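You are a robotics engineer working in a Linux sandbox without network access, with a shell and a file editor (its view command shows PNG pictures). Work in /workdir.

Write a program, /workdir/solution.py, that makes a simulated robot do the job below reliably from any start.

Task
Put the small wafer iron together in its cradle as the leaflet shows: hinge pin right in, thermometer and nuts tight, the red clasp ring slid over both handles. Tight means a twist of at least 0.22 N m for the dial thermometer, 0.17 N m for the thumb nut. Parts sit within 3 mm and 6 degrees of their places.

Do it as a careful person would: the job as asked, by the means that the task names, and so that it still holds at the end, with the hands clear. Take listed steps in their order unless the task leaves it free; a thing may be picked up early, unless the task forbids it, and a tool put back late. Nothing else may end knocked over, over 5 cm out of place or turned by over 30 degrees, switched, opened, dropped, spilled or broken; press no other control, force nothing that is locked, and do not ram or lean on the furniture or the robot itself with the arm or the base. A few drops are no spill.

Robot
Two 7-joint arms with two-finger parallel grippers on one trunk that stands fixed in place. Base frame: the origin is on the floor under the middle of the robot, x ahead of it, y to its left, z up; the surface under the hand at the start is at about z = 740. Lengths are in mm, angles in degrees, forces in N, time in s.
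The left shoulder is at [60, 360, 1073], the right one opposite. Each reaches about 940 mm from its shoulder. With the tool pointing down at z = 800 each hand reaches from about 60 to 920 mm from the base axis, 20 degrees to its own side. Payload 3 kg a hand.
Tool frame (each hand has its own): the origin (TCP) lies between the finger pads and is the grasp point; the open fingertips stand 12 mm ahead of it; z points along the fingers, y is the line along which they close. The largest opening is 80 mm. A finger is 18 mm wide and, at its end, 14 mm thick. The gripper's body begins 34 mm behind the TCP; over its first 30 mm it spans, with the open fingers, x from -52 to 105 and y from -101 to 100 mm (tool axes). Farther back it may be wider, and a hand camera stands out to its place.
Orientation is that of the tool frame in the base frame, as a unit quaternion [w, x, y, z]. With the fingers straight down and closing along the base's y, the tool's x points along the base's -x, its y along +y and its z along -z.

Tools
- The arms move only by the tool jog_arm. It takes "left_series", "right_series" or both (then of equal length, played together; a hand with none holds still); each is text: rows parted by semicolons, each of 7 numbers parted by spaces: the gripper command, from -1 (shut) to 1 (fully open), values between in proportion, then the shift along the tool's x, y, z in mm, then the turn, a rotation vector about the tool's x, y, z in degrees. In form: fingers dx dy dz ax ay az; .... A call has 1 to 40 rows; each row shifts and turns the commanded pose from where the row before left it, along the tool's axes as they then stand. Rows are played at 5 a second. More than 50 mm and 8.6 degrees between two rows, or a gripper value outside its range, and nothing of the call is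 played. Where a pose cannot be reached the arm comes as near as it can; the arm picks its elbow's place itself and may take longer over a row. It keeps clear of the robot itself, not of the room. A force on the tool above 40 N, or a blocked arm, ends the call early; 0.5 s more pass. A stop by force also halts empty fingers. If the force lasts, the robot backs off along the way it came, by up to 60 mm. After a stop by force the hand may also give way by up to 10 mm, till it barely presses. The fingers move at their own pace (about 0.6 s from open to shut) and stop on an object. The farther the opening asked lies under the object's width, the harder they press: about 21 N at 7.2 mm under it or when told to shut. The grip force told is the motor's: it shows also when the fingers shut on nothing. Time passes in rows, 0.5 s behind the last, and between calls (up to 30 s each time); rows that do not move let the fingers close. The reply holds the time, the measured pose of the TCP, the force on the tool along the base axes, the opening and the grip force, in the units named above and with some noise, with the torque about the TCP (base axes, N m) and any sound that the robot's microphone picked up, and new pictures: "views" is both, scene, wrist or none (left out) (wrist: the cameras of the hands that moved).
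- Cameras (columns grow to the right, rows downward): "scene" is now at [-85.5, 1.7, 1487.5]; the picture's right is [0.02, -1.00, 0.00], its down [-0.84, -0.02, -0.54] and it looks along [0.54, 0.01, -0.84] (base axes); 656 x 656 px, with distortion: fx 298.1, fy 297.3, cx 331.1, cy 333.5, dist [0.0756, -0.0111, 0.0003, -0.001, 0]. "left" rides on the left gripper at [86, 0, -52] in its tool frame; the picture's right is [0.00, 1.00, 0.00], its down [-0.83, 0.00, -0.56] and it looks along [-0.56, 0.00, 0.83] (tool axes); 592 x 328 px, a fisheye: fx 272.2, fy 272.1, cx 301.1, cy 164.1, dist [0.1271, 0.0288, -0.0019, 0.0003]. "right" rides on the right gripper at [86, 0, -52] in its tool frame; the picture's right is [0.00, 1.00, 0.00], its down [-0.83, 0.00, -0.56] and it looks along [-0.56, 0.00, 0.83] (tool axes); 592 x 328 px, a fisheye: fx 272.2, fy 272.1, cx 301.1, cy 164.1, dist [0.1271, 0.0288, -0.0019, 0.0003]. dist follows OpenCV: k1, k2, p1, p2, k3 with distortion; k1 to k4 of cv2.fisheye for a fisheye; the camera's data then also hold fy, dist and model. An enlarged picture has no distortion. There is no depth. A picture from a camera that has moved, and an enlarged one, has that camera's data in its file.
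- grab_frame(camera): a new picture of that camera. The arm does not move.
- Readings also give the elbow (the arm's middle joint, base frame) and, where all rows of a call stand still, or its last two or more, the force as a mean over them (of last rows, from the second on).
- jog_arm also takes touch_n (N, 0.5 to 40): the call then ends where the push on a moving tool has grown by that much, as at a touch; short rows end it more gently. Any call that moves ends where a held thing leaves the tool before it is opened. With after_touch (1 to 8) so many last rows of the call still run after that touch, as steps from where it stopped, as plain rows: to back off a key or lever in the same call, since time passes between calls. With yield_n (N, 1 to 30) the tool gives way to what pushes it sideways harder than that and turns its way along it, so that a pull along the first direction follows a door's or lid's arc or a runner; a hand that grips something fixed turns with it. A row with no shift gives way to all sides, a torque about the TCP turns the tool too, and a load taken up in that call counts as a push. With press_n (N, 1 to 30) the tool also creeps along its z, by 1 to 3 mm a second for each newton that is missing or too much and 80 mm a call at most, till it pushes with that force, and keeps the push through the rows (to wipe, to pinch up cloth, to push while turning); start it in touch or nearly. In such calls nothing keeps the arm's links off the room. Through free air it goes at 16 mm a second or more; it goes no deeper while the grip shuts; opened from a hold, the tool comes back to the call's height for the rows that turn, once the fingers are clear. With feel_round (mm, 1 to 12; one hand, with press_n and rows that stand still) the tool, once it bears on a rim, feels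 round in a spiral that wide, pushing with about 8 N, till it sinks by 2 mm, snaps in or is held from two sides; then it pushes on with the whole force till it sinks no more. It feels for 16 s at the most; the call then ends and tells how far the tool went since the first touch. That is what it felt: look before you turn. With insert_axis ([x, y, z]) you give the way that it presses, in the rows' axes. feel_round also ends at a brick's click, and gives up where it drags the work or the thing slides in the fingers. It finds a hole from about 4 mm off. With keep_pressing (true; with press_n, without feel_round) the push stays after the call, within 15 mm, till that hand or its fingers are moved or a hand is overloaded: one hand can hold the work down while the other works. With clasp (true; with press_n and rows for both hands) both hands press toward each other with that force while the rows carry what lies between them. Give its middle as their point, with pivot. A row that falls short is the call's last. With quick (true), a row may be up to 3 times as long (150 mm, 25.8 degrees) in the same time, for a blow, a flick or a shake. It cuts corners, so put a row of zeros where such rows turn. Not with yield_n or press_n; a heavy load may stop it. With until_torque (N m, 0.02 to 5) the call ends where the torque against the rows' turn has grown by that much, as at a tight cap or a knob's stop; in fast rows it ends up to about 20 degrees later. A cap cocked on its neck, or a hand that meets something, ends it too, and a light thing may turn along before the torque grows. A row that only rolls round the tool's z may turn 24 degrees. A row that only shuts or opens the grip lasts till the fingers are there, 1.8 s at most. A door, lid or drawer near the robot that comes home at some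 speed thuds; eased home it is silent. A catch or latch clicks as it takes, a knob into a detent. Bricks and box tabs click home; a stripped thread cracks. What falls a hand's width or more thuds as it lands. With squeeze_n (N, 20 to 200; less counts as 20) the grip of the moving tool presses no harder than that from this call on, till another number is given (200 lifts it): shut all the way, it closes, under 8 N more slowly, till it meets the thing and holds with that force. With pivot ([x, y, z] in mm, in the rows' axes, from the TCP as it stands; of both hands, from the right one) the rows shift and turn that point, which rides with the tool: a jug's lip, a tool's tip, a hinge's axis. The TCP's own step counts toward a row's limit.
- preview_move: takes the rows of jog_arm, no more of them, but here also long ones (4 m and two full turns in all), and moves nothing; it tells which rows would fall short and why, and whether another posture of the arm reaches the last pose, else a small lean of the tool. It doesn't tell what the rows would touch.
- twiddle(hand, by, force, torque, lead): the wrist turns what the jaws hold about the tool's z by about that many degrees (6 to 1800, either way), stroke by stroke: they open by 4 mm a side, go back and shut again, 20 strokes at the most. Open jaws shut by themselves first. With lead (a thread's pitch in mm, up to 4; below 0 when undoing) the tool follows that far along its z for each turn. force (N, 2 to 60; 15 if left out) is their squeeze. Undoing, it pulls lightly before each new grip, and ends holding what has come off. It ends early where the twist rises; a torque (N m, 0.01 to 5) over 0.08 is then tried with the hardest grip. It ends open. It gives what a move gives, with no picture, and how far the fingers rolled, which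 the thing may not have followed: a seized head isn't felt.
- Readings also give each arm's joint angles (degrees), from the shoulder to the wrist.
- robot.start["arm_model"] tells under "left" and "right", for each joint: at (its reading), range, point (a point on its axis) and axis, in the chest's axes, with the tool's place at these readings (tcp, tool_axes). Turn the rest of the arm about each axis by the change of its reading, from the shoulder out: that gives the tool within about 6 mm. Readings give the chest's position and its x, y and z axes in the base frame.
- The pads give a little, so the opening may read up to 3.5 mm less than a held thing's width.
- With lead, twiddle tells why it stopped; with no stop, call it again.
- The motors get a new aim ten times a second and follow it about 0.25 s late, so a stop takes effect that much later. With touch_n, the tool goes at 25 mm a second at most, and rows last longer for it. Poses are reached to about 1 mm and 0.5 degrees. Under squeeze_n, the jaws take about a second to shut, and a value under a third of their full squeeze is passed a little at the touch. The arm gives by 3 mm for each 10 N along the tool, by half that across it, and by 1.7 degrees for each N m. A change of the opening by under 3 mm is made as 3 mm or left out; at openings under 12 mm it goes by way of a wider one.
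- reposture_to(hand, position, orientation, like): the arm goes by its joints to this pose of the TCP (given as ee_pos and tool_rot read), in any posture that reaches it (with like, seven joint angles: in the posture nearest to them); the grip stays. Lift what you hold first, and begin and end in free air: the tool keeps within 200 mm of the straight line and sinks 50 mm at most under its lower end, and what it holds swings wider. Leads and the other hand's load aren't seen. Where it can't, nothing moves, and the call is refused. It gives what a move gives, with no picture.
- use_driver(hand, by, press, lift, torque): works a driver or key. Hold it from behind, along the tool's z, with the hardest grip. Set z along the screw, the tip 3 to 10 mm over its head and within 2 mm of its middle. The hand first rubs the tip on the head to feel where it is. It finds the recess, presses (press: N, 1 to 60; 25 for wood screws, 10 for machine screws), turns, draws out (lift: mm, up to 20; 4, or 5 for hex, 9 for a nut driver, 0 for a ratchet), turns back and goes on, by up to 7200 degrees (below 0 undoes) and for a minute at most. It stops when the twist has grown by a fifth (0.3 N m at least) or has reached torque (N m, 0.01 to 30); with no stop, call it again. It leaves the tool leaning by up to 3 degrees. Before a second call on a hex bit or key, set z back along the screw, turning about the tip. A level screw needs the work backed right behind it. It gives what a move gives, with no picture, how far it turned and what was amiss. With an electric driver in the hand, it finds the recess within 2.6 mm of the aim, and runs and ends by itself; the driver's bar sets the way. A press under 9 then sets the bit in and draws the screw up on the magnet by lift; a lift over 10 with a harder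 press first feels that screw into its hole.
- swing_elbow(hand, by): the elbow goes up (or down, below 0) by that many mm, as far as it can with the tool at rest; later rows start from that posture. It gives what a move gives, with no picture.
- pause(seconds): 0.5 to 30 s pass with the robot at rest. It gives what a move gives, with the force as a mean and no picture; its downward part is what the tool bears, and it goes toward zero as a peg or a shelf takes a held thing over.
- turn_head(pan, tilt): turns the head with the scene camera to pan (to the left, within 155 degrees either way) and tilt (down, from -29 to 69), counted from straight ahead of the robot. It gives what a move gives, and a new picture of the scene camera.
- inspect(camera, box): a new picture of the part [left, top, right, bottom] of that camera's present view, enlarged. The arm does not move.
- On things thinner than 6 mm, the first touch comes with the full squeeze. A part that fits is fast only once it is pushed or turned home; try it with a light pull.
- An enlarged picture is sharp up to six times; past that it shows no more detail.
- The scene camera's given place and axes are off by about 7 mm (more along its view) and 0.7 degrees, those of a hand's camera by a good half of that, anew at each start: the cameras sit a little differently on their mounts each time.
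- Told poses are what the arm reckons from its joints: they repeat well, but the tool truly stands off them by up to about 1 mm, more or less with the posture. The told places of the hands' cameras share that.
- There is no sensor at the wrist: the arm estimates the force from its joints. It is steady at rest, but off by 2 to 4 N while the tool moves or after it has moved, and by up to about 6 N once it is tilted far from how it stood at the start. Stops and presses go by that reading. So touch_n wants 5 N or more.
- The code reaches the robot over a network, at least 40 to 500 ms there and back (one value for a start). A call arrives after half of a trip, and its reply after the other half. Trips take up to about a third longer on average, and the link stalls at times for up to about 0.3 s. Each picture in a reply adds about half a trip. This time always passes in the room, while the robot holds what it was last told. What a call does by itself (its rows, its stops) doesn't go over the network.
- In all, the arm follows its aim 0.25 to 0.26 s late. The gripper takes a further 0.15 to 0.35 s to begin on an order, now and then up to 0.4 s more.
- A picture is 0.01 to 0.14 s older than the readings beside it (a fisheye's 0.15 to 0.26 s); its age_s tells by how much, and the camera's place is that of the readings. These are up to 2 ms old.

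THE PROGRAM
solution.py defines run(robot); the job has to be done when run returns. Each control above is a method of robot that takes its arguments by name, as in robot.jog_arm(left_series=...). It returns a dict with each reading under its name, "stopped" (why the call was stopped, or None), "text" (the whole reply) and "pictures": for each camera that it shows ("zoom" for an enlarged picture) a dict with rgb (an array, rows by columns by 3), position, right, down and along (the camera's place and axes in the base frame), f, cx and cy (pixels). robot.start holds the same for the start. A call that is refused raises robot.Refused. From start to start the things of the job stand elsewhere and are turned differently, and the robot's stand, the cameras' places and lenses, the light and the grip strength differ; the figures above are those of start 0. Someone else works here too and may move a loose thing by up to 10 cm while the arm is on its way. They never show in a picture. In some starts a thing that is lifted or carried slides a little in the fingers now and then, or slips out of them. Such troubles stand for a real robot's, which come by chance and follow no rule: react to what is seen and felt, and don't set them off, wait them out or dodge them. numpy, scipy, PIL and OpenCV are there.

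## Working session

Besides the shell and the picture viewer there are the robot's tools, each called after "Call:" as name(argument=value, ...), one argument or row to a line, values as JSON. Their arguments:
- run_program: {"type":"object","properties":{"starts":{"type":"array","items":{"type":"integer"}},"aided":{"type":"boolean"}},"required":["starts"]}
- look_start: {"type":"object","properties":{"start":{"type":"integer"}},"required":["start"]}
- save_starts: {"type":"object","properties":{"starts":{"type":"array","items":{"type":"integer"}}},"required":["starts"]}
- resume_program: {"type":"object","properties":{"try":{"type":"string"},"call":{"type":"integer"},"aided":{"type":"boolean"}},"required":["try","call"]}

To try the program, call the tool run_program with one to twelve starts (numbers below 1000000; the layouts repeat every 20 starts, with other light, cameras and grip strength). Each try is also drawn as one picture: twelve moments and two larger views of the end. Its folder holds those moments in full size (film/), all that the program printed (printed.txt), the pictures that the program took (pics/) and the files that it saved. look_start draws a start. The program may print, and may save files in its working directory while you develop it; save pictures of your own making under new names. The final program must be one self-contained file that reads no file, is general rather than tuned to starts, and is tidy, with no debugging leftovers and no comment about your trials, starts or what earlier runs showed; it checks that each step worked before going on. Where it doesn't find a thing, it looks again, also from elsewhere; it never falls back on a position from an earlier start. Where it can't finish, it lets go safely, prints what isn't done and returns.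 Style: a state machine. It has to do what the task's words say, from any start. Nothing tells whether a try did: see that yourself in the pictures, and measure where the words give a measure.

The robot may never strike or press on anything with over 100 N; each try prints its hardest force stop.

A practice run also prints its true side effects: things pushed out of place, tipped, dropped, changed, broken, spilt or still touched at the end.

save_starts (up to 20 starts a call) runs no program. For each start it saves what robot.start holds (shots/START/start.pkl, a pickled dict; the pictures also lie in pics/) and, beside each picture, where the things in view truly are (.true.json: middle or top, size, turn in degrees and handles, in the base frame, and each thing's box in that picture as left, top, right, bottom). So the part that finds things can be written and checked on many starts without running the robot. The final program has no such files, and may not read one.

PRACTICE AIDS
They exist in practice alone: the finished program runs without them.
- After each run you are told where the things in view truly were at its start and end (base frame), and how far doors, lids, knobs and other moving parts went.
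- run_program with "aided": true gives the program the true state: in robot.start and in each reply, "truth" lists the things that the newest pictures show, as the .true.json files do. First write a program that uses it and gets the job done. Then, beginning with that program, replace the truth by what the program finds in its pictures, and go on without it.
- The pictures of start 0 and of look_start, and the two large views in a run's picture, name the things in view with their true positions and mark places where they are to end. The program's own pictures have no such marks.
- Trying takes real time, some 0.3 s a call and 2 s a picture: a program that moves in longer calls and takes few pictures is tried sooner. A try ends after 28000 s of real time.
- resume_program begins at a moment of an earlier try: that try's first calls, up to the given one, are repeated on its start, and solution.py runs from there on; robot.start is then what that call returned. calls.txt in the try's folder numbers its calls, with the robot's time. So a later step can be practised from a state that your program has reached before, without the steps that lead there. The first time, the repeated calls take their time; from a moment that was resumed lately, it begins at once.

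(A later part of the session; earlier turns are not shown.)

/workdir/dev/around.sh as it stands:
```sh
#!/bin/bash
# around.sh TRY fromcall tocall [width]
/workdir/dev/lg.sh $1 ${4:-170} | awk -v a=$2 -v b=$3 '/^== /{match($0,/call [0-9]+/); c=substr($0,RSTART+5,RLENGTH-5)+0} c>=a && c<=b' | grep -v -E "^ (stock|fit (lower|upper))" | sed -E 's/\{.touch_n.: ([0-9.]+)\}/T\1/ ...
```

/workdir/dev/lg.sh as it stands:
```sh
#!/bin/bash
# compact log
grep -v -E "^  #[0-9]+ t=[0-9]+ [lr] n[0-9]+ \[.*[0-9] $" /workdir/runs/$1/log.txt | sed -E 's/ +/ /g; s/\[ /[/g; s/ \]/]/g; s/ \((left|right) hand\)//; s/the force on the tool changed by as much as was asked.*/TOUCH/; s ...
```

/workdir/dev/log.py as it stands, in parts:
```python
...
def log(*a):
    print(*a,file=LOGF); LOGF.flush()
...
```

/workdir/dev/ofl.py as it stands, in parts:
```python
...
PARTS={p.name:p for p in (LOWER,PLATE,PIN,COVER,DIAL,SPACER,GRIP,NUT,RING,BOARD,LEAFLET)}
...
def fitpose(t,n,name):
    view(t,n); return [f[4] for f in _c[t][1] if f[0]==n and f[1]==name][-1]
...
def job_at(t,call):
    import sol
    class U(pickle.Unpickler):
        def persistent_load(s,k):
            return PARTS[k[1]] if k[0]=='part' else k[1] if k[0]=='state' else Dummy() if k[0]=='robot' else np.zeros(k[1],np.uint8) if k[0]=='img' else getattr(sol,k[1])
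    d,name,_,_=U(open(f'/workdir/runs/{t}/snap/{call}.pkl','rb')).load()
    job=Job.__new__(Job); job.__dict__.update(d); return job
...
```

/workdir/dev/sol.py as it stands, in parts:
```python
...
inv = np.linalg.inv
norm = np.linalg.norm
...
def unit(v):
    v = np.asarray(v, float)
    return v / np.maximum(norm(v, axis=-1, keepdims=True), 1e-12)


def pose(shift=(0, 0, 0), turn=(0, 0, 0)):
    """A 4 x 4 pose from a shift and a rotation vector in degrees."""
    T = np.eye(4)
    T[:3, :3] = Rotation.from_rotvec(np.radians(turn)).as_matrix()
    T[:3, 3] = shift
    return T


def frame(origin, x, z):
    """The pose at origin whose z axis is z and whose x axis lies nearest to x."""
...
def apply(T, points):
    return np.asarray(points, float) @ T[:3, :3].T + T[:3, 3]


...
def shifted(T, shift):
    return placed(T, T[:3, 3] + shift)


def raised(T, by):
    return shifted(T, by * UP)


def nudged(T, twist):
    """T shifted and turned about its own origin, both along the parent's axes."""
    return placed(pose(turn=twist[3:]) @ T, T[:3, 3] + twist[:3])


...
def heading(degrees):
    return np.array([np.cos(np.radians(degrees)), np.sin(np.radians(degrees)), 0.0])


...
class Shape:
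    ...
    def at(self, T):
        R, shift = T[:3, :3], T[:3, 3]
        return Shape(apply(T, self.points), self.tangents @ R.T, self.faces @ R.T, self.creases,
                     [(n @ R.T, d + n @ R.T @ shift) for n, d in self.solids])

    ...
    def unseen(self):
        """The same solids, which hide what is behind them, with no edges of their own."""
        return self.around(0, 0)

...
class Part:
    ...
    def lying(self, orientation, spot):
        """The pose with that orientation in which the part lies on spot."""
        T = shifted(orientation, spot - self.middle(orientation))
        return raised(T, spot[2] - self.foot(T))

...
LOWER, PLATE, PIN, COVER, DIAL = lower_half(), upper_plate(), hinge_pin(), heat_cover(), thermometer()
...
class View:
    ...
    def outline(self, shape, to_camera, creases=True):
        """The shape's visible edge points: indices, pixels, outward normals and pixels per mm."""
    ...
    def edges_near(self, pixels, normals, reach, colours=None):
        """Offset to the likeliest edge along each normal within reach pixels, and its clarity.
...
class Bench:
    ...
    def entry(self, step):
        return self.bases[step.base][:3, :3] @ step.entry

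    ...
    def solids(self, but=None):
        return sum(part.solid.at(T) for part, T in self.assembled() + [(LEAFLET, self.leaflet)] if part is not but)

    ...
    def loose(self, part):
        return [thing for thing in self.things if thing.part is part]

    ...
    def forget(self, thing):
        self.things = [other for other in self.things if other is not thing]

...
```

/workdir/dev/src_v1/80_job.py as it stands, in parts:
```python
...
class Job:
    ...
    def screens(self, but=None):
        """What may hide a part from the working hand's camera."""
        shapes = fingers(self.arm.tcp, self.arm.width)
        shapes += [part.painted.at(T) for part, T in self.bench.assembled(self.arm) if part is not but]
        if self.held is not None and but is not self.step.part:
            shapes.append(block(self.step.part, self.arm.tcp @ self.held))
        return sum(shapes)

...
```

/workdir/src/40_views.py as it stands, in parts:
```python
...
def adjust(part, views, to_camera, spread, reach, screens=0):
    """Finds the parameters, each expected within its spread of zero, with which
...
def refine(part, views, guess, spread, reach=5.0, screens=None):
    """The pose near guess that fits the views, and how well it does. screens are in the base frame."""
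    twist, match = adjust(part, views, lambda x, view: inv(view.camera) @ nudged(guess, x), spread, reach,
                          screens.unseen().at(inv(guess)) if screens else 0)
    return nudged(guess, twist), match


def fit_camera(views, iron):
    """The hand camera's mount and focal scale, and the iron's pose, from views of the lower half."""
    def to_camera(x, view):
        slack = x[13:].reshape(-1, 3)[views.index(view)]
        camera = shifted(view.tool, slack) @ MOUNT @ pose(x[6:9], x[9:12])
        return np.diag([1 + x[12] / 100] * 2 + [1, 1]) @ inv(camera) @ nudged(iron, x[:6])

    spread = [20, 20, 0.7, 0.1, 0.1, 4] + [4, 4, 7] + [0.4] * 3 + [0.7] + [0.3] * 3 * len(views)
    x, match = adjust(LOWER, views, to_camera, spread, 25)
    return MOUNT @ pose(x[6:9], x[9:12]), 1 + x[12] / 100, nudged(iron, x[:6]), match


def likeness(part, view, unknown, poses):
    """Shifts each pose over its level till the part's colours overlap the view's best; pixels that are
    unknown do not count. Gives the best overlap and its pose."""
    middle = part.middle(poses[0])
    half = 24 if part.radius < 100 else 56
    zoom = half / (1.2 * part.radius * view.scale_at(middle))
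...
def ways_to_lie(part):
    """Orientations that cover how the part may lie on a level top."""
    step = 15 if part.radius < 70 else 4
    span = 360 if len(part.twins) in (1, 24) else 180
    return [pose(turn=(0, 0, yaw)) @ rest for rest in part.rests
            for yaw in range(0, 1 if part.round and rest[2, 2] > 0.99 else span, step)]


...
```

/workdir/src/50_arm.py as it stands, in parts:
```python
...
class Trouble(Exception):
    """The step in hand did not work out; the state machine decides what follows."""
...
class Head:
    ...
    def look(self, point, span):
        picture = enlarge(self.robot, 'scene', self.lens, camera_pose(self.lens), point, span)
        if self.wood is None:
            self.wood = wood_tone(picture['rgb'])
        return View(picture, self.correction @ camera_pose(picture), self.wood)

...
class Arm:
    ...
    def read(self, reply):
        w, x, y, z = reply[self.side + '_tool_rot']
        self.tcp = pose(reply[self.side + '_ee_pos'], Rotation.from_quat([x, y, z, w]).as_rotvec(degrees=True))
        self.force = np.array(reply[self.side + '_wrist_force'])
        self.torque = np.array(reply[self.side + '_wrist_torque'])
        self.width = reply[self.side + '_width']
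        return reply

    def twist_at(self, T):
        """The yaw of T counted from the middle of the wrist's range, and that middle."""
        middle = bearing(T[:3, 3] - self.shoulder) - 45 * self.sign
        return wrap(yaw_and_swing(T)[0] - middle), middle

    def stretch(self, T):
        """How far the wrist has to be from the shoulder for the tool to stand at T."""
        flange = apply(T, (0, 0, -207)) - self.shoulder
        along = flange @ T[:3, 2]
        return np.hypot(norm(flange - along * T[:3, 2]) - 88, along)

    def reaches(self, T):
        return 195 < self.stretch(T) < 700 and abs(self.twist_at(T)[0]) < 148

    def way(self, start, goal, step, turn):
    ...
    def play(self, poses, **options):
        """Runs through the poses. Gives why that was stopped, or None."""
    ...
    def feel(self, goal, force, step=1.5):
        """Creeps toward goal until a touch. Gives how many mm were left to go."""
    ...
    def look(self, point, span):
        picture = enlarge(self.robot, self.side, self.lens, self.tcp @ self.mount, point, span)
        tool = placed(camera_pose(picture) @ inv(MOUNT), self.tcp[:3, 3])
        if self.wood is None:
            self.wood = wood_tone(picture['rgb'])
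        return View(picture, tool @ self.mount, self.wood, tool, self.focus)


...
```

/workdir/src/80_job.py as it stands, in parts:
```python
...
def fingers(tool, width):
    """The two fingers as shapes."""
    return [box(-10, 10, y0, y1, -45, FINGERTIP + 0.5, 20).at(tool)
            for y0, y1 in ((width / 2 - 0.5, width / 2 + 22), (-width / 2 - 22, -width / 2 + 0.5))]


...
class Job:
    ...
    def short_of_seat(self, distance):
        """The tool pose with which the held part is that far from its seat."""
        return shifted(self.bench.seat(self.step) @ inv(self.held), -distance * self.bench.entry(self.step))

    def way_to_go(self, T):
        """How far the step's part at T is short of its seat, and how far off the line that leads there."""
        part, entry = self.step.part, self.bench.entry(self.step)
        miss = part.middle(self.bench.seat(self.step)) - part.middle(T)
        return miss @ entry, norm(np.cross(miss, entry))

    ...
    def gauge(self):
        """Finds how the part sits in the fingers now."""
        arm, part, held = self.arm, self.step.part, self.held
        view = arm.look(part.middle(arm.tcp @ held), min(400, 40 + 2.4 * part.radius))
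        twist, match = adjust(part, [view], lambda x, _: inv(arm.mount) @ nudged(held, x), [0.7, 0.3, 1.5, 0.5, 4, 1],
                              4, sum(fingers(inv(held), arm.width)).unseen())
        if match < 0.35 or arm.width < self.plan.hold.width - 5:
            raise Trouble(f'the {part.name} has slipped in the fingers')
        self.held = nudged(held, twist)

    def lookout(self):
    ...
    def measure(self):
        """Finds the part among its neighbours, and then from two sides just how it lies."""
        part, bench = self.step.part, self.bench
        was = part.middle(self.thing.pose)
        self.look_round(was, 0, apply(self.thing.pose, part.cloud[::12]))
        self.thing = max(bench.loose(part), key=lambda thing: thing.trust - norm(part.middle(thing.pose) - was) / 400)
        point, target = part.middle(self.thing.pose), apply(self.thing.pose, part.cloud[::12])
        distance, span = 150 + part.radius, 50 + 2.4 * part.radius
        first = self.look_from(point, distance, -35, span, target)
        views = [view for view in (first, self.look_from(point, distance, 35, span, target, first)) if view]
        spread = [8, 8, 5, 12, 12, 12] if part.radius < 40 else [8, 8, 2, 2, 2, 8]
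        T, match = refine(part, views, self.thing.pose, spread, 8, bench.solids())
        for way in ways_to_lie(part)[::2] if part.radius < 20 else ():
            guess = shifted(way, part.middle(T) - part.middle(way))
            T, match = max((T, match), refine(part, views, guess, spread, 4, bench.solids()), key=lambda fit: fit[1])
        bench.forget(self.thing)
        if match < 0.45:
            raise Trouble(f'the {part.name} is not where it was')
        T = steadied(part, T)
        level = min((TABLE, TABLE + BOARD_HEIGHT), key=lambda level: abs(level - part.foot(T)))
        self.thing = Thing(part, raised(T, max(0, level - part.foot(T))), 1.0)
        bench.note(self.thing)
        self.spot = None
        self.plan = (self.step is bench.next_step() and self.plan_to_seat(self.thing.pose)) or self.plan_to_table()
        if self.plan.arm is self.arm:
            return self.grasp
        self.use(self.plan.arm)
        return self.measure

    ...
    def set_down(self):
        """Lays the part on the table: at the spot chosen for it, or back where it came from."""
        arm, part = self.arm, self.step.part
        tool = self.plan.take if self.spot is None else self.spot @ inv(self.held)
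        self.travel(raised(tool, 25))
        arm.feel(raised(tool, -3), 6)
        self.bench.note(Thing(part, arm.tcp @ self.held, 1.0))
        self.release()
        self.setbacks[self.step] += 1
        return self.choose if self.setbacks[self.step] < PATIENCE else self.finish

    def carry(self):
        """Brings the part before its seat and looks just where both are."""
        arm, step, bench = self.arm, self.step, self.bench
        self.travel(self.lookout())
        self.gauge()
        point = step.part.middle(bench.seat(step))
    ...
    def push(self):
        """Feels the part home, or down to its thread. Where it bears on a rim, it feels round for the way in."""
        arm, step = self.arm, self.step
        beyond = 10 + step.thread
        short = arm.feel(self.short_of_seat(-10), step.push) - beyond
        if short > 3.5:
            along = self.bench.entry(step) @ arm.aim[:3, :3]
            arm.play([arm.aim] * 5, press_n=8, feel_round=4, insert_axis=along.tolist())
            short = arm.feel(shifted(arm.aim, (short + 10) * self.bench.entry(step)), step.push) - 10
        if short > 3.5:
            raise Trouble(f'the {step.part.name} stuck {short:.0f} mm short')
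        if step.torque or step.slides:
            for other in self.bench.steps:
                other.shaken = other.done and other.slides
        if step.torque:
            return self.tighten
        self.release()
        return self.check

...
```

View /tmp/m.png

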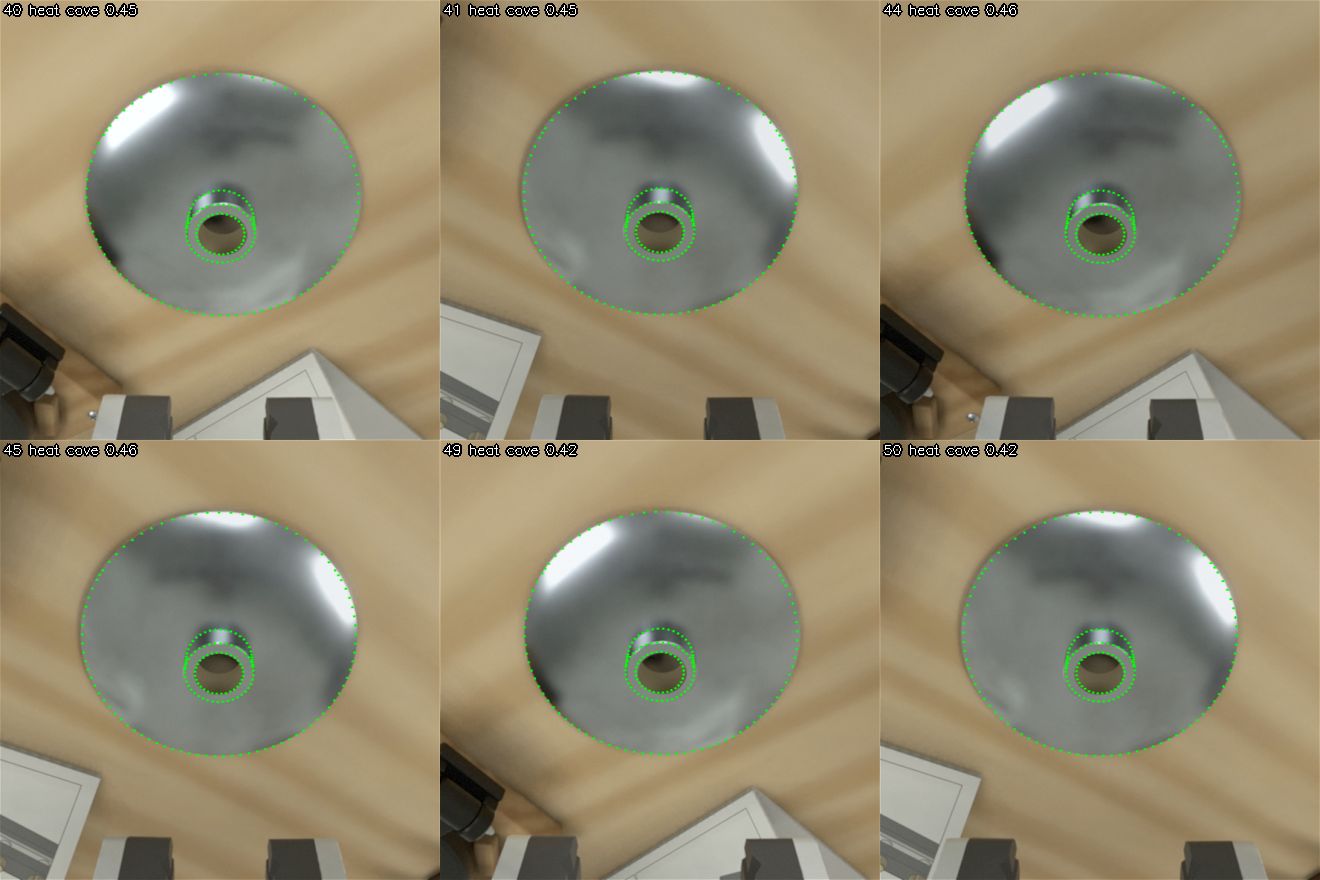

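```bash
cd /workdir; dev/around.sh 026_start22 183 262 200 | cut -c1-200 | head -70; echo ----; dev/lg.sh 026_start25 170 | awk '/^== measure upper/{p=1} p{print} /^== push/{exit}' | grep -v stock
```

```text
== choose spacer @183
 plan spacer 4.4s None
== measure spacer @184
 plan spacer 4.5s left 11.0 open 30.8 take [336. -383. 763.] yaw -153 sw [-12. 5.] put [582. -180. 802.] yaw -0 sw [0. -45.]
 best spacer [62, 63] [338.1 -384.6 750.3] z [0.74 0.23 -0.63] 0.6 of [0.48 0.44 0.41] 
== measure spacer @191
 #196 t=579 l n13 [325.1 -382.9 830.5] err [1.73 2.39 -2.74] [0.1 2.1 -10.6] F [0.2 0.9 0.3] w 23.0 0.1 left hand out of reach, approached as far as the arm can: row 10 (row 10: the arm would meet the
 best spacer [65, 66] [338.8 -386.2 747.6] z [0.21 -0.13 0.97] 0.43 of [0.43 0.4 0.4] 
!! trouble the spacer is not where it was
== recover spacer @197
== search spacer @199
== choose spacer @201
 plan spacer 4.6s None
== measure spacer @202
 plan spacer 4.9s left 9.0 open 30.8 take [333. -384. 763.] yaw -159 sw [-12. 19.] put [584. -180. 805.] yaw -0 sw [0. -30.]
 best spacer [69, 70] [338.5 -384.7 749.5] z [0.75 0.13 -0.64] 0.65 of [0.59 0.46 0.41] 
== measure spacer @209
 #214 t=630 l n13 [324.6 -382.4 830.7] err [1.34 2.68 -2.54] [0.2 2.1 -9.7] F [0.6 0.9 1.5] w 23.0 0.1 left hand out of reach, approached as far as the arm can: row 10 (row 10: the arm would meet the 
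 best spacer [72, 73] [338.8 -386.1 747.7] z [0.22 -0.09 0.97] 0.45 of [0.41 0.41 0.4] 
!! trouble the spacer is not where it was
== recover spacer @215
== search spacer @217
== choose spacer @219
 plan spacer 4.8s None
== measure spacer @220
 plan spacer 5.0s left 8.8 open 30.8 take [334. -383. 763.] yaw -161 sw [-11. 15.] put [584. -180. 805.] yaw -0 sw [0. -30.]
 best spacer [76, 77] [338.4 -384.6 749.2] z [0.72 0.08 -0.69] 0.7 of [0.54 0.49 0.42] 
== measure spacer @227
 #232 t=682 l n13 [324.2 -383.5 832.] err [0.86 1.74 -1.24] [0.1 1.2 -6.6] F [0.2 0.3 1.2] w 23.0 0.1 left hand out of reach, approached as far as the arm can: row 11 (row 11: the arm would meet the o
 plan spacer 4.6s None
 plan spacer 1.8s left 2.5 open 30.8 take [394. 4. 754.] yaw -90 sw [0. 0.] put [591. -180. 802.] yaw -90 sw [-0. 0.]
 plan spacer 3.1s None
 plan spacer 3.3s left 10.2 open 30.8 take [336. -386. 761.] yaw -0 sw [0. -16.] put [387. 4. 758.] yaw -180 sw [-0. 35.]
 best spacer [79, 80] [339.7 -385.8 748.3] z [0.97 -0.01 -0.24] 0.48 of [0.44 0.41 0.38] 
== grasp spacer @233
 fit spacer [81] [0.63 -0.01 0.01 -0. 0. -0.] 0.54
 #237 t=703 l n13 T8 [336.9 -387.2 760.4] err [0.05 -1.42 -0.94] [0.1 1.3 -6.6] F [0.3 -0.3 2.3] w 30.9 0.1 
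== set_down spacer @239
!! trouble the left arm did not get through: out of reach
== recover spacer @240
== set_down spacer @242
 #244 t=724 l n19 T6 [387.8 5.9 757.] err [0.5 0.72 2.23] [-0.1 0.1 -0.] F [1.1 -0.6 2.4] w 15.7 37.2 TOUCH
== choose spacer @246
 plan spacer 6.0s left 4.8 open 30.8 take [396. 4. 756.] yaw 180 sw [-0. -10.] put [588. -180. 802.] yaw 180 sw [-0. 15.]
== measure spacer @246
 plan spacer 1.6s left 2.5 open 30.8 take [395. 7. 754.] yaw -90 sw [-0. -0.] put [591. -180. 802.] yaw -90 sw [-0. 0.]
 best spacer [83, 84] [395.4 7.2 744.7] z [-0.05 0.05 1.] 0.72 of [0.72 0.49 0.46] 
== grasp spacer @252
 fit spacer [85] [-0.26 0.52 0.02 -0. -0. 0.] 0.92
 #256 t=760 l n13 T8 [395.2 7.3 753.4] err [0.13 -0.4 -0.92] [-0.3 -0.2 -0.2] F [-1. 0.3 1.5] w 30.7 0.1 
== carry spacer @258
 fit spacer [86] [0.14 -0.14 0.31 -0.05 -0.67 0.] 0.93
 track upper plate [87] [-0.4 -0.38 -0.09] [0.05 -0.02 0.01] 0.83 0.3s
----
== measure upper plate (call 31)
 plan upper plate 0.0s left 1.8 open 36 take [501. 216. 767.] yaw -169 sw [-0. 0.] put [692. 75. 802.] yaw 0 sw [0. 0.]
 best upper plate [18, 19] [485.6 296.7 765.] z [-0. -0. 1.] 0.84 of [] 
== grasp upper plate (call 37)
 fit upper plate [20] [-0.74 0.33 -0.08 0. -0. 0.17] 0.8
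 #41 t=87 l n13 {'touch_n': 8} [501. 216.7 767.1] err [0.28 -0.11 0.58] [0. -0.3 -0.3] F [-0.9 -1.2 1.5] w 35.8 0.1 
== carry upper plate (call 43)
 fit upper plate [21] [-0.41 0.02 -0.7 -0.2 5.78 -0.92] 0.22
!! trouble the upper plate has slipped in the fingers
== recover upper plate (call 45)
== carry upper plate (call 47)
 fit upper plate [22] [-0.33 -0.01 -0.85 -0.22 5.94 -0.8] 0.2
!! trouble the upper plate has slipped in the fingers
== recover upper plate (call 49)
== set_down upper plate (call 51)
 #53 t=117 l n20 {'touch_n': 6} [500.5 216.8 776.6] err [-0.22 -0.01 13.08] [0.1 0.2 0.5] F [-1.8 -0.8 -0.4] w 21.4 23.8 stopped in row 14: TOUCH
== choose upper plate (call 55)
 plan upper plate 0.0s left 1.7 open 36 take [500. 217. 776.] yaw -168 sw [0. -1.] put [692. 75. 802.] yaw 0 sw [0. 0.]
== measure upper plate (call 55)
 plan upper plate 0.0s left 1.7 open 36 take [501. 217. 767.] yaw -168 sw [-0. 0.] put [692. 75. 802.] yaw 0 sw [0. 0.]
 best upper plate [24, 25] [483.9 297. 764.8] z [-0. -0. 1.] 0.84 of [] 
== grasp upper plate (call 61)
 fit upper plate [26] [-0.84 -0.12 -0.16 -0. -0. 0.19] 0.79
 #65 t=146 l n13 {'touch_n': 8} [500.2 217.5 766.1] err [-0.1 0.57 -0.34] [0.2 0. 0.3] F [0. -0.4 2.5] w 36.5 0.0 
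== carry upper plate (call 67)
 fit upper plate [27] [-0.18 -0.31 0.39 0.18 0.26 0.05] 0.72
 track lower half [28] [0.41 -0.45 0.05] [0.01 0.01 0.24] 0.82 0.2s
 fit lower half [28] [0. -0.01 0. 0. 0. 0.] 0.82
== push upper plate (call 76)
```

```bash
cd /workdir; grep -h "out of reach" runs/026_start22/log.txt | sed -E 's/.*left hand out/out/' | cut -c1-400 | head -4; python3 dev/vw.py 026_start22 62 63 65 66 79 80 026_start25 21 27 -c 4 -s 380
```

```text
out of reach, approached as far as the arm can: row 10 (row 10: the arm would meet the other arm; short by 1.0 mm and 4.0 degrees)
out of reach, approached as far as the arm can: row 10 (row 10: the arm would meet the other arm; short by 1.0 mm and 3.0 degrees)
out of reach, approached as far as the arm can: row 11 (row 11: the arm would meet the other arm; short by 3.0 mm and 7.0 degrees)
!! trouble the left arm did not get through: out of reach
```

View /tmp/m.png

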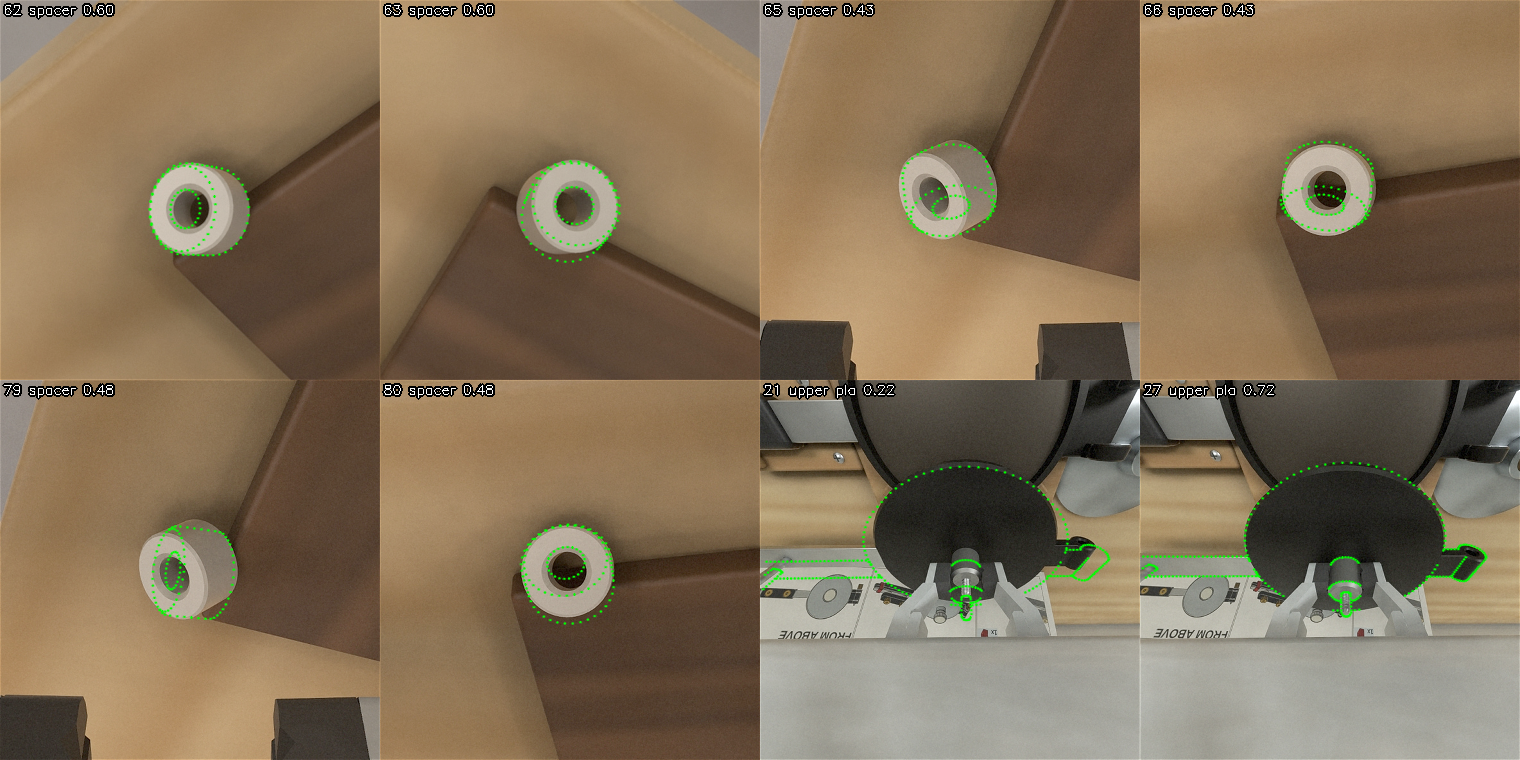

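```bash
cd /workdir; python3 - <<'EOF'
import re
def sub(f,a,b):
    s=open(f).read(); assert s.count(a)==1,(f,a,s.count(a)); open(f,'w').write(s.replace(a,b))
sub('src/40_views.py','''    """The pose near guess that fits the views, and how well it does. screens are in the base frame."""
    twist, match = adjust(part, views, lambda x, view: inv(view.camera) @ nudged(guess, x), spread, reach,
                          screens.unseen().at(inv(guess)) if screens else 0)
    return nudged(guess, twist), match
''','''    """The pose near guess that fits the views, and how well it does. screens are in the base frame.
    The arm's readings err a little, so the views may be shifted a little against each other."""
    def to_camera(x, view):
        slack = np.r_[0, 0, 0, x[6:]].reshape(-1, 3)
        return inv(view.camera) @ shifted(nudged(guess, x[:6]), slack[views.index(view)] - slack.mean(0))

    x, match = adjust(part, views, to_camera, np.r_[spread, [0.3] * 3 * len(views[1:])], reach,
                      screens.unseen().at(inv(guess)) if screens else 0)
    return nudged(guess, x[:6]), match


def examine(part, views, guess, screens):
    """Like refine, for a loose part. A small one may also lie on another side, or lean on something."""
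    spread = [8, 8, 5, 12, 12, 12] if part.radius < 40 else [8, 8, 3, 3, 3, 8]
    fits = [refine(part, views, guess, spread, 8, screens)]
    if part.radius < 20:
        middle = part.middle(fits[0][0])
        leaning = [pose(turn=tilt * heading(a)) @ guess for tilt in (25, 50) for a in range(0, 360, 45)]
        fits += [refine(part, views, shifted(way, middle - part.middle(way)), spread, 4, screens)
                 for way in ways_to_lie(part)[::2] + leaning]
    fits.sort(key=lambda fit: -fit[1])
    return max(fits[:1] + [refine(part, views, T, spread, 1.9, screens) for T, _ in fits[:3]], key=lambda fit: fit[1])
''')
sub('src/80_job.py','''        spread = [8, 8, 5, 12, 12, 12] if part.radius < 40 else [8, 8, 2, 2, 2, 8]
        T, match = refine(part, views, self.thing.pose, spread, 8, bench.solids())
        for way in ways_to_lie(part)[::2] if part.radius < 20 else ():
            guess = shifted(way, part.middle(T) - part.middle(way))
            T, match = max((T, match), refine(part, views, guess, spread, 4, bench.solids()), key=lambda fit: fit[1])
        bench.forget(self.thing)
        if match < 0.45:
''','''        T, match = examine(part, views, self.thing.pose, bench.solids())
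        bench.forget(self.thing)
        if match < 0.4:
''')
sub('src/50_arm.py','''        return 195 < self.stretch(T) < 700 and abs(self.twist_at(T)[0]) < 148
''','''        """Tells whether the tool can stand at T, clear of the other arm at its home."""
        across = -self.sign * apply(T, [(0, 0, 0), (0, 0, -207)])[:, 1]
        return 195 < self.stretch(T) < 700 and abs(self.twist_at(T)[0]) < 148 and across.max() < 320
''')
sub('src/80_job.py','''        beyond = 10 + step.thread
        short = arm.feel(self.short_of_seat(-10), step.push) - beyond
        if short > 3.5:
            along = self.bench.entry(step) @ arm.aim[:3, :3]
            arm.play([arm.aim] * 5, press_n=8, feel_round=4, insert_axis=along.tolist())
            short = arm.feel(shifted(arm.aim, (short + 10) * self.bench.entry(step)), step.push) - 10
        if short > 3.5:
            raise Trouble(f'the {step.part.name} stuck {short:.0f} mm short')
''','''        entry = self.bench.entry(step)
        for force, spiral in ((step.push, 0), (20, 0), (step.push, 2.5)):
            if spiral:
                arm.play([arm.aim] * 5, press_n=12, feel_round=spiral, insert_axis=(entry @ arm.aim[:3, :3]).tolist())
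            arm.feel(shifted(arm.aim, (self.way_to_go(arm.aim @ self.held)[0] + 10) * entry), force)
            short = self.way_to_go(arm.tcp @ self.held)[0] - step.thread
            if short < 3.5:
                break
        else:
            raise Trouble(f'the {step.part.name} stuck {short:.0f} mm short')
''')
sub('src/80_job.py','''        """Feels the part home, or down to its thread. Where it bears on a rim, it feels round for the way in."""
''','''        """Feels the part home, or down to its thread. Where it catches on a rim, it is pushed more firmly, and
        then the hand feels round for the way in."""
''')
sub('src/80_job.py','''        arm, part, held = self.arm, self.step.part, self.held
        view = arm.look(part.middle(arm.tcp @ held), min(400, 40 + 2.4 * part.radius))
        twist, match = adjust(part, [view], lambda x, _: inv(arm.mount) @ nudged(held, x), [0.7, 0.3, 1.5, 0.5, 4, 1],
                              4, sum(fingers(inv(held), arm.width)).unseen())
        if match < 0.35 or arm.width < self.plan.hold.width - 5:
            raise Trouble(f'the {part.name} has slipped in the fingers')
        self.held = nudged(held, twist)
''','''        arm, part = self.arm, self.step.part
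        view = arm.look(part.middle(arm.tcp @ self.held), min(400, 40 + 2.4 * part.radius))
        fits = []
        for sag, tip in itertools.product((0, 3, 6, 9, 12), (0, -8, 8)):
            guess = raised(arm.tcp @ pose(turn=(0, tip, 0)) @ self.held, -sag)
            held = inv(arm.tcp) @ guess
            twist, match = adjust(part, [view], lambda x, _: inv(arm.mount) @ nudged(held, x),
                                  [0.7, 0.3, 1.5, 0.5, 4, 1], 4, sum(fingers(inv(held), arm.width)).unseen())
            fits.append((match - 0.02 * np.hypot(sag / 3, tip / 8), nudged(held, twist)))
        match, held = max(fits, key=lambda fit: fit[0])
        if match < 0.35 or arm.width < self.plan.hold.width - 5:
            raise Trouble(f'the {part.name} has slipped in the fingers')
        self.held = held
''')
EOF
dev/build.sh; cat > dev/m5.py <<'EOF'
from ofl import *
import re,subprocess
# re-run examine on all logged measure calls
for t in sys.argv[1:]:
    L=open(f'/workdir/runs/{t}/log.txt').read().split('\n'); call=None
    for l in L:
        m=re.match(r'== (\w+) .*\(call (\d+)\)',l)
        if m: st,call=m[1],int(m[2])
        m=re.match(r'\s+best (.*) \[(\d+), (\d+)\] (.*) of',l)
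        if m and st=='measure':
            part=PARTS[m[1]]; vs=[view(t,int(m[2])),view(t,int(m[3]))]
            job=job_at(t,call); T=fitpose(t,int(m[2]),m[1])
            g=max(job.bench.loose(part),key=lambda th:-norm(th.pose[:3,3]-T[:3,3])).pose
            g=shifted(g,(part.middle(T)-part.middle(g))*[1,1,0])
            t0=time.time(); T2,mm=examine(part,vs,g,job.bench.solids())
            print(t[-2:],m[1],m[2],re.sub(' +',' ',m[4]),'->',part.middle(T2).round(1),T2[:3,2].round(2),round(mm,2),f'{time.time()-t0:.1f}s')
EOF
cd dev; python3 m5.py 026_start22 026_start23 026_start24 026_start25
```

```text
22 upper plate 18 [402.8 94. 765.5] z [-0. -0. 1.] 0.82 -> [402.9  94.  765.3] [-0. -0.  1.] 0.83 0.2s
22 hinge pin 25 [ 412. -226.1 755.8] z [1. 0.03 0. ] 0.84 -> [ 412.1 -226.2  755.6] [1.   0.03 0.  ] 0.85 0.1s
22 heat cover 32 [599.2 320.7 751.2] z [-0.01 -0.01 1. ] 0.56 -> [599.1 321.  751.6] [-0. -0.  1.] 0.67 0.1s
22 heat cover 40 [598.6 321.3 751.3] z [-0.01 -0. 1. ] 0.57 -> [598.7 321.4 751.8] [-0.  0.  1.] 0.71 0.1s
22 thermometer 47 [ 688.7 -358.7 752.1] z [-0.02 -0. 1. ] 0.77 -> [ 688.5 -358.7  752.3] [-0.01  0.    1.  ] 0.86 0.1s
22 spacer 55 [ 437.4 -149.3 744.2] z [0. 0.01 1. ] 0.8 -> [ 437.3 -149.2  744.4] [0.   0.01 1.  ] 0.82 1.1s
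22 spacer 62 [ 338.1 -384.6 750.3] z [ 0.74 0.23 -0.63] 0.6 -> [ 338.5 -385.   749.2] [ 0.66  0.   -0.75] 0.83 1.2s
22 spacer 65 [ 338.8 -386.2 747.6] z [ 0.21 -0.13 0.97] 0.43 -> [ 338.4 -385.4  748.6] [ 0.66 -0.01 -0.75] 0.93 1.2s
22 spacer 69 [ 338.5 -384.7 749.5] z [ 0.75 0.13 -0.64] 0.65 -> [ 338.6 -385.   748.8] [ 0.67  0.01 -0.75] 0.79 1.2s
22 spacer 72 [ 338.8 -386.1 747.7] z [ 0.22 -0.09 0.97] 0.45 -> [ 338.3 -385.3  748.7] [ 0.66 -0.01 -0.75] 0.93 1.2s
22 spacer 76 [ 338.4 -384.6 749.2] z [ 0.72 0.08 -0.69] 0.7 -> [ 338.4 -384.8  748.9] [ 0.66 -0.   -0.76] 0.84 1.2s
22 spacer 79 [ 339.7 -385.8 748.3] z [ 0.97 -0.01 -0.24] 0.48 -> [ 338.6 -385.4  748.3] [ 0.66 -0.01 -0.75] 0.91 1.2s
22 spacer 83 [395.4 7.2 744.7] z [-0.05 0.05 1. ] 0.72 -> [395.3   7.2 744.7] [-0.01  0.    1.  ] 0.84 1.2s
22 handle grip 90 [ 574.3 -353. 746.5] z [-0. 0. 1.] 0.88 -> [ 574.2 -353.   746.7] [ 0. -0.  1.] 0.91 0.1s
22 handle grip 95 [ 575.4 -353.2 746.5] z [-0. 0. 1.] 0.88 -> [ 575.3 -353.2  746.7] [0. 0. 1.] 0.9 0.1s
22 thumb nut 102 [ 517.8 -489.4 745.8] z [-0.02 0. 1. ] 0.68 -> [ 517.8 -489.4  746. ] [-0.01  0.01  1.  ] 0.89 1.3s
22 thumb nut 110 [ 455.4 -267.7 753.3] z [-0.02 0.01 1. ] 0.92 -> [ 455.3 -267.6  753.5] [-0.02  0.01  1.  ] 0.94 1.4s
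22 clasp ring 120 [ 431.5 -516.1 753.4] z [-1. 0.07 -0.03] 0.84 -> [ 431.4 -516.2  753.4] [-1.    0.07 -0.03] 0.88 2.5s
23 upper plate 18 [414.2 167.5 765.9] z [0. 0. 1.] 0.77 -> [414.2 167.6 765.7] [0. 0. 1.] 0.79 0.2s
23 hinge pin 25 [ 423.7 -179.4 755.3] z [ 1. -0. 0.01] 0.82 -> [ 423.8 -179.4  755.3] [ 1.   -0.    0.01] 0.83 0.1s
23 heat cover 32 [614.4 278.7 751.5] z [-0.01 0. 1. ] 0.47 -> [614.3 278.7 751.8] [-0.01  0.    1.  ] 0.53 0.1s
23 thermometer 39 [ 555.2 -269.5 752.1] z [-0.02 -0. 1. ] 0.76 -> [ 555.1 -269.5  752.3] [-0.01 -0.    1.  ] 0.85 0.1s
23 thermometer 44 [ 553.9 -268.6 751.8] z [-0.02 -0. 1. ] 0.81 -> [ 553.7 -268.6  752.1] [-0.01  0.    1.  ] 0.84 0.1s
23 spacer 52 [ 372.7 -140.6 752.7] z [-0.02 0.01 1. ] 0.72 -> [ 372.6 -140.5  753. ] [-0. -0.  1.] 0.75 1.1s
23 spacer 59 [ 405.9 -434.2 745.4] z [-0.07 -0.01 1. ] 0.65 -> [ 405.8 -434.2  745.5] [0.01 0.   1.  ] 0.81 1.2s
23 handle grip 66 [ 631.4 -346.5 746.1] z [-0. 0. 1.] 0.81 -> [ 631.2 -346.5  746.2] [-0.  0.  1.] 0.83 0.1s
23 handle grip 74 [ 629.5 -345.7 745.8] z [-0.01 0. 1. ] 0.81 -> [ 629.4 -345.6  746.1] [-0. -0.  1.] 0.83 0.1s
24 upper plate 18 [342.5 265.9 765.5] z [0. 0. 1.] 0.85 -> [342.4 265.9 765.5] [0. 0. 1.] 0.84 0.2s
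24 hinge pin 25 [ 374. -129.5 756. ] z [ 1. -0. -0.] 0.78 -> [ 374.  -129.5  755.8] [ 1.  0. -0.] 0.77 0.1s
24 hinge pin 28 [ 373.9 -129.8 756. ] z [ 1. -0. 0.01] 0.8 -> [ 373.9 -129.8  755.9] [ 1.   -0.    0.01] 0.83 0.1s
24 hinge pin 33 [ 345.7 -119.1 754.2] z [ 1. -0.02 -0.09] 0.8 -> [ 345.6 -119.1  754.1] [ 0.99 -0.02 -0.1 ] 0.84 0.1s
24 heat cover 40 [554.6 344.9 751.3] z [-0.02 -0.01 1. ] 0.45 -> [554.5 344.9 751.6] [-0.01 -0.01  1.  ] 0.48 0.1s
24 heat cover 44 [554.6 344.7 751.7] z [-0.01 -0.01 1. ] 0.46 -> [554.5 344.8 752.1] [-0.01 -0.    1.  ] 0.52 0.1s
24 heat cover 49 [554.5 344.6 751.3] z [-0.02 -0.01 1. ] 0.42 -> [554.4 344.6 751.6] [-0.02 -0.01  1.  ] 0.47 0.1s
24 heat cover 53 [554.6 344.8 751.2] z [-0.02 -0. 1. ] 0.42 -> [554.5 344.7 751.5] [-0.02 -0.01  1.  ] 0.46 0.1s
24 heat cover 57 [554.5 344.5 751.2] z [-0.02 -0.01 1. ] 0.42 -> [554.4 344.4 751.4] [-0.01 -0.01  1.  ] 0.45 0.1s
24 heat cover 61 [554.6 344.5 751.2] z [-0.02 -0.01 1. ] 0.43 -> [554.4 344.4 751.5] [-0.02 -0.01  1.  ] 0.47 0.1s
25 upper plate 18 [485.6 296.7 765. ] z [-0. -0. 1.] 0.84 -> [485.5 296.7 765.3] [-0. -0.  1.] 0.84 0.2s
25 upper plate 24 [483.9 297. 764.8] z [-0. -0. 1.] 0.84 -> [483.7 297.  765.3] [-0. -0.  1.] 0.85 0.2s
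25 hinge pin 31 [ 503.4 -159.9 755.7] z [ 1. -0.01 0.01] 0.83 -> [ 503.5 -160.   755.5] [ 1.   -0.    0.01] 0.83 0.1s
25 heat cover 38 [714.7 233.1 751.4] z [-0.01 0.01 1. ] 0.54 -> [714.9 233.  751.8] [-0.01  0.    1.  ] 0.67 0.1s
25 thermometer 45 [ 730.2 -277.1 751.9] z [-0.01 0. 1. ] 0.81 -> [ 730.1 -277.1  752.1] [-0.01  0.    1.  ] 0.84 0.1s
25 spacer 53 [ 487.6 -373.7 744.8] z [-0. -0.01 1. ] 0.76 -> [ 487.4 -373.7  745.1] [-0.01  0.01  1.  ] 0.8 1.1s
25 spacer 60 [ 798.9 -257.6 744.9] z [-0.01 -0.01 1. ] 0.79 -> [ 798.8 -257.6  745.2] [-0.01 -0.    1.  ] 0.83 1.2s
25 handle grip 67 [533.8 14.7 746.6] z [-0. 0. 1.] 0.91 -> [533.8  14.6 746.8] [-0.  0.  1.] 0.9 0.1s
25 thumb nut 74 [ 536.9 -310.7 753.6] z [-0.01 -0. 1. ] 0.87 -> [ 536.8 -310.6  753.8] [-0.01 -0.01  1.  ] 0.91 1.3s
25 thumb nut 82 [ 535.9 -229.8 753.5] z [-0. 0. 1.] 0.73 -> [ 535.8 -229.8  753.7] [-0.02  0.01  1.  ] 0.91 1.3s
25 clasp ring 94 [ 608.4 -411. 754.8] z [-0.65 0.76 -0.01] 0.85 -> [ 608.3 -411.3  754.1] [-0.64  0.77 -0.  ] 0.89 2.5s
```

```bash
cd /workdir/dev; cat > m6.py <<'EOF'
from ofl import *
for t,ns in (('026_start24',(57,58)),('026_start23',(32,33)),('026_start22',(32,33)),('026_start25',(38,39))):
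  for n in ns:
    v=view(t,n); T=fitpose(t,n,'heat cover'); T=COVER.lying(np.eye(4),np.r_[COVER.middle(T)[:2],740])
    T,m=refine(COVER,[v],T,[3,3,0.01,0.01,0.01,0],1.9)
    idx,px,nr,sc=v.outline(COVER.edges,inv(v.camera)@T)
    off,cl=v.edges_near(px,nr,1.5*np.median(sc)); off/=sc
    P=COVER.edges.points[idx]; r=np.round(norm(P[:,:2],axis=1),0); z=np.round(P[:,2],0)
    away=(apply(T,P)-T[:3,3])[:,:2]@unit((T[:3,3]-v.eye)[:2])>0
    s=f'{t[-2:]} {n} m {m:.2f} sc {np.median(sc):.1f}'
    for k in sorted(set(zip(r,z,away))):
        q=(r==k[0])&(z==k[1])&(away==k[2])
        if q.sum()>5: s+=f' | r{k[0]:.0f} z{k[1]:.0f} {"far" if k[2] else "near"} n{q.sum()} {np.median(off[q]):+.2f} c{cl[q].mean():.1f}'
    print(s)
EOF
python3 m6.py; python3 vw.py 026_start24 57 026_start22 32 -c 2 -s 700 -z 0.7
```

```text
24 57 m 0.42 sc 2.8 | r11 z22 near n16 +0.01 c1.0 | r11 z22 far n16 +0.04 c1.0 | r16 z8 near n18 +0.44 c0.6 | r16 z22 near n20 +0.15 c0.9 | r16 z22 far n20 +0.00 c0.2 | r68 z2 near n25 +1.02 c1.0 | r68 z4 near n17 +1.05 c1.0 | r68 z4 far n43 +0.41 c1.0
24 58 m 0.34 sc 2.8 | r11 z22 near n16 +0.56 c1.0 | r11 z22 far n16 +0.49 c1.0 | r16 z8 near n18 -0.12 c0.9 | r16 z22 near n20 +0.29 c0.9 | r16 z22 far n20 +0.35 c0.3 | r68 z2 near n25 +0.21 c1.0 | r68 z4 near n18 +0.80 c1.0 | r68 z4 far n42 +0.77 c1.0
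23 32 m 0.47 sc 2.8 | r11 z22 near n16 +0.09 c1.0 | r11 z22 far n16 +0.08 c1.0 | r16 z8 near n18 +0.34 c0.8 | r16 z22 near n20 +0.18 c0.9 | r16 z22 far n20 -0.02 c0.4 | r68 z2 near n25 +0.62 c1.0 | r68 z4 near n18 +0.75 c1.0 | r68 z4 far n42 +0.40 c1.0
23 33 m 0.37 sc 2.8 | r11 z22 near n16 +0.32 c1.0 | r11 z22 far n16 +0.36 c1.0 | r16 z8 near n18 +0.17 c0.8 | r16 z22 near n20 +0.11 c1.0 | r16 z22 far n20 +0.17 c0.2 | r68 z2 near n25 +0.37 c1.0 | r68 z4 near n18 +0.73 c1.0 | r68 z4 far n42 +0.68 c1.0
22 32 m 0.60 sc 2.8 | r11 z22 near n16 +0.06 c1.0 | r11 z22 far n16 +0.25 c1.0 | r16 z8 near n18 +0.15 c0.9 | r16 z22 near n20 +0.07 c1.0 | r16 z22 far n20 +0.10 c0.5 | r68 z2 near n24 +0.29 c1.0 | r68 z4 near n19 +0.55 c1.0 | r68 z4 far n42 +0.50 c1.0
22 33 m 0.65 sc 2.8 | r11 z22 near n16 +0.01 c1.0 | r11 z22 far n16 +0.22 c1.0 | r16 z8 near n19 +0.23 c0.9 | r16 z22 near n20 +0.16 c1.0 | r16 z22 far n20 +0.11 c0.7 | r68 z2 near n24 +0.33 c1.0 | r68 z4 near n18 +0.46 c1.0 | r68 z4 far n43 +0.34 c1.0
25 38 m 0.54 sc 2.8 | r11 z22 near n16 +0.14 c1.0 | r11 z22 far n16 +0.25 c1.0 | r16 z8 near n18 +0.17 c0.9 | r16 z22 near n20 +0.18 c0.9 | r16 z22 far n20 +0.22 c0.8 | r68 z2 near n24 +0.29 c1.0 | r68 z4 near n18 +0.48 c1.0 | r68 z4 far n43 +0.49 c0.9
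25 39 m 0.56 sc 2.8 | r11 z22 near n16 -0.00 c1.0 | r11 z22 far n16 +0.18 c1.0 | r16 z8 near n18 +0.24 c0.9 | r16 z22 near n20 +0.20 c1.0 | r16 z22 far n20 +0.13 c0.7 | r68 z2 near n24 +0.49 c0.9 | r68 z4 near n19 +0.37 c0.7 | r68 z4 far n42 +0.41 c1.0
```

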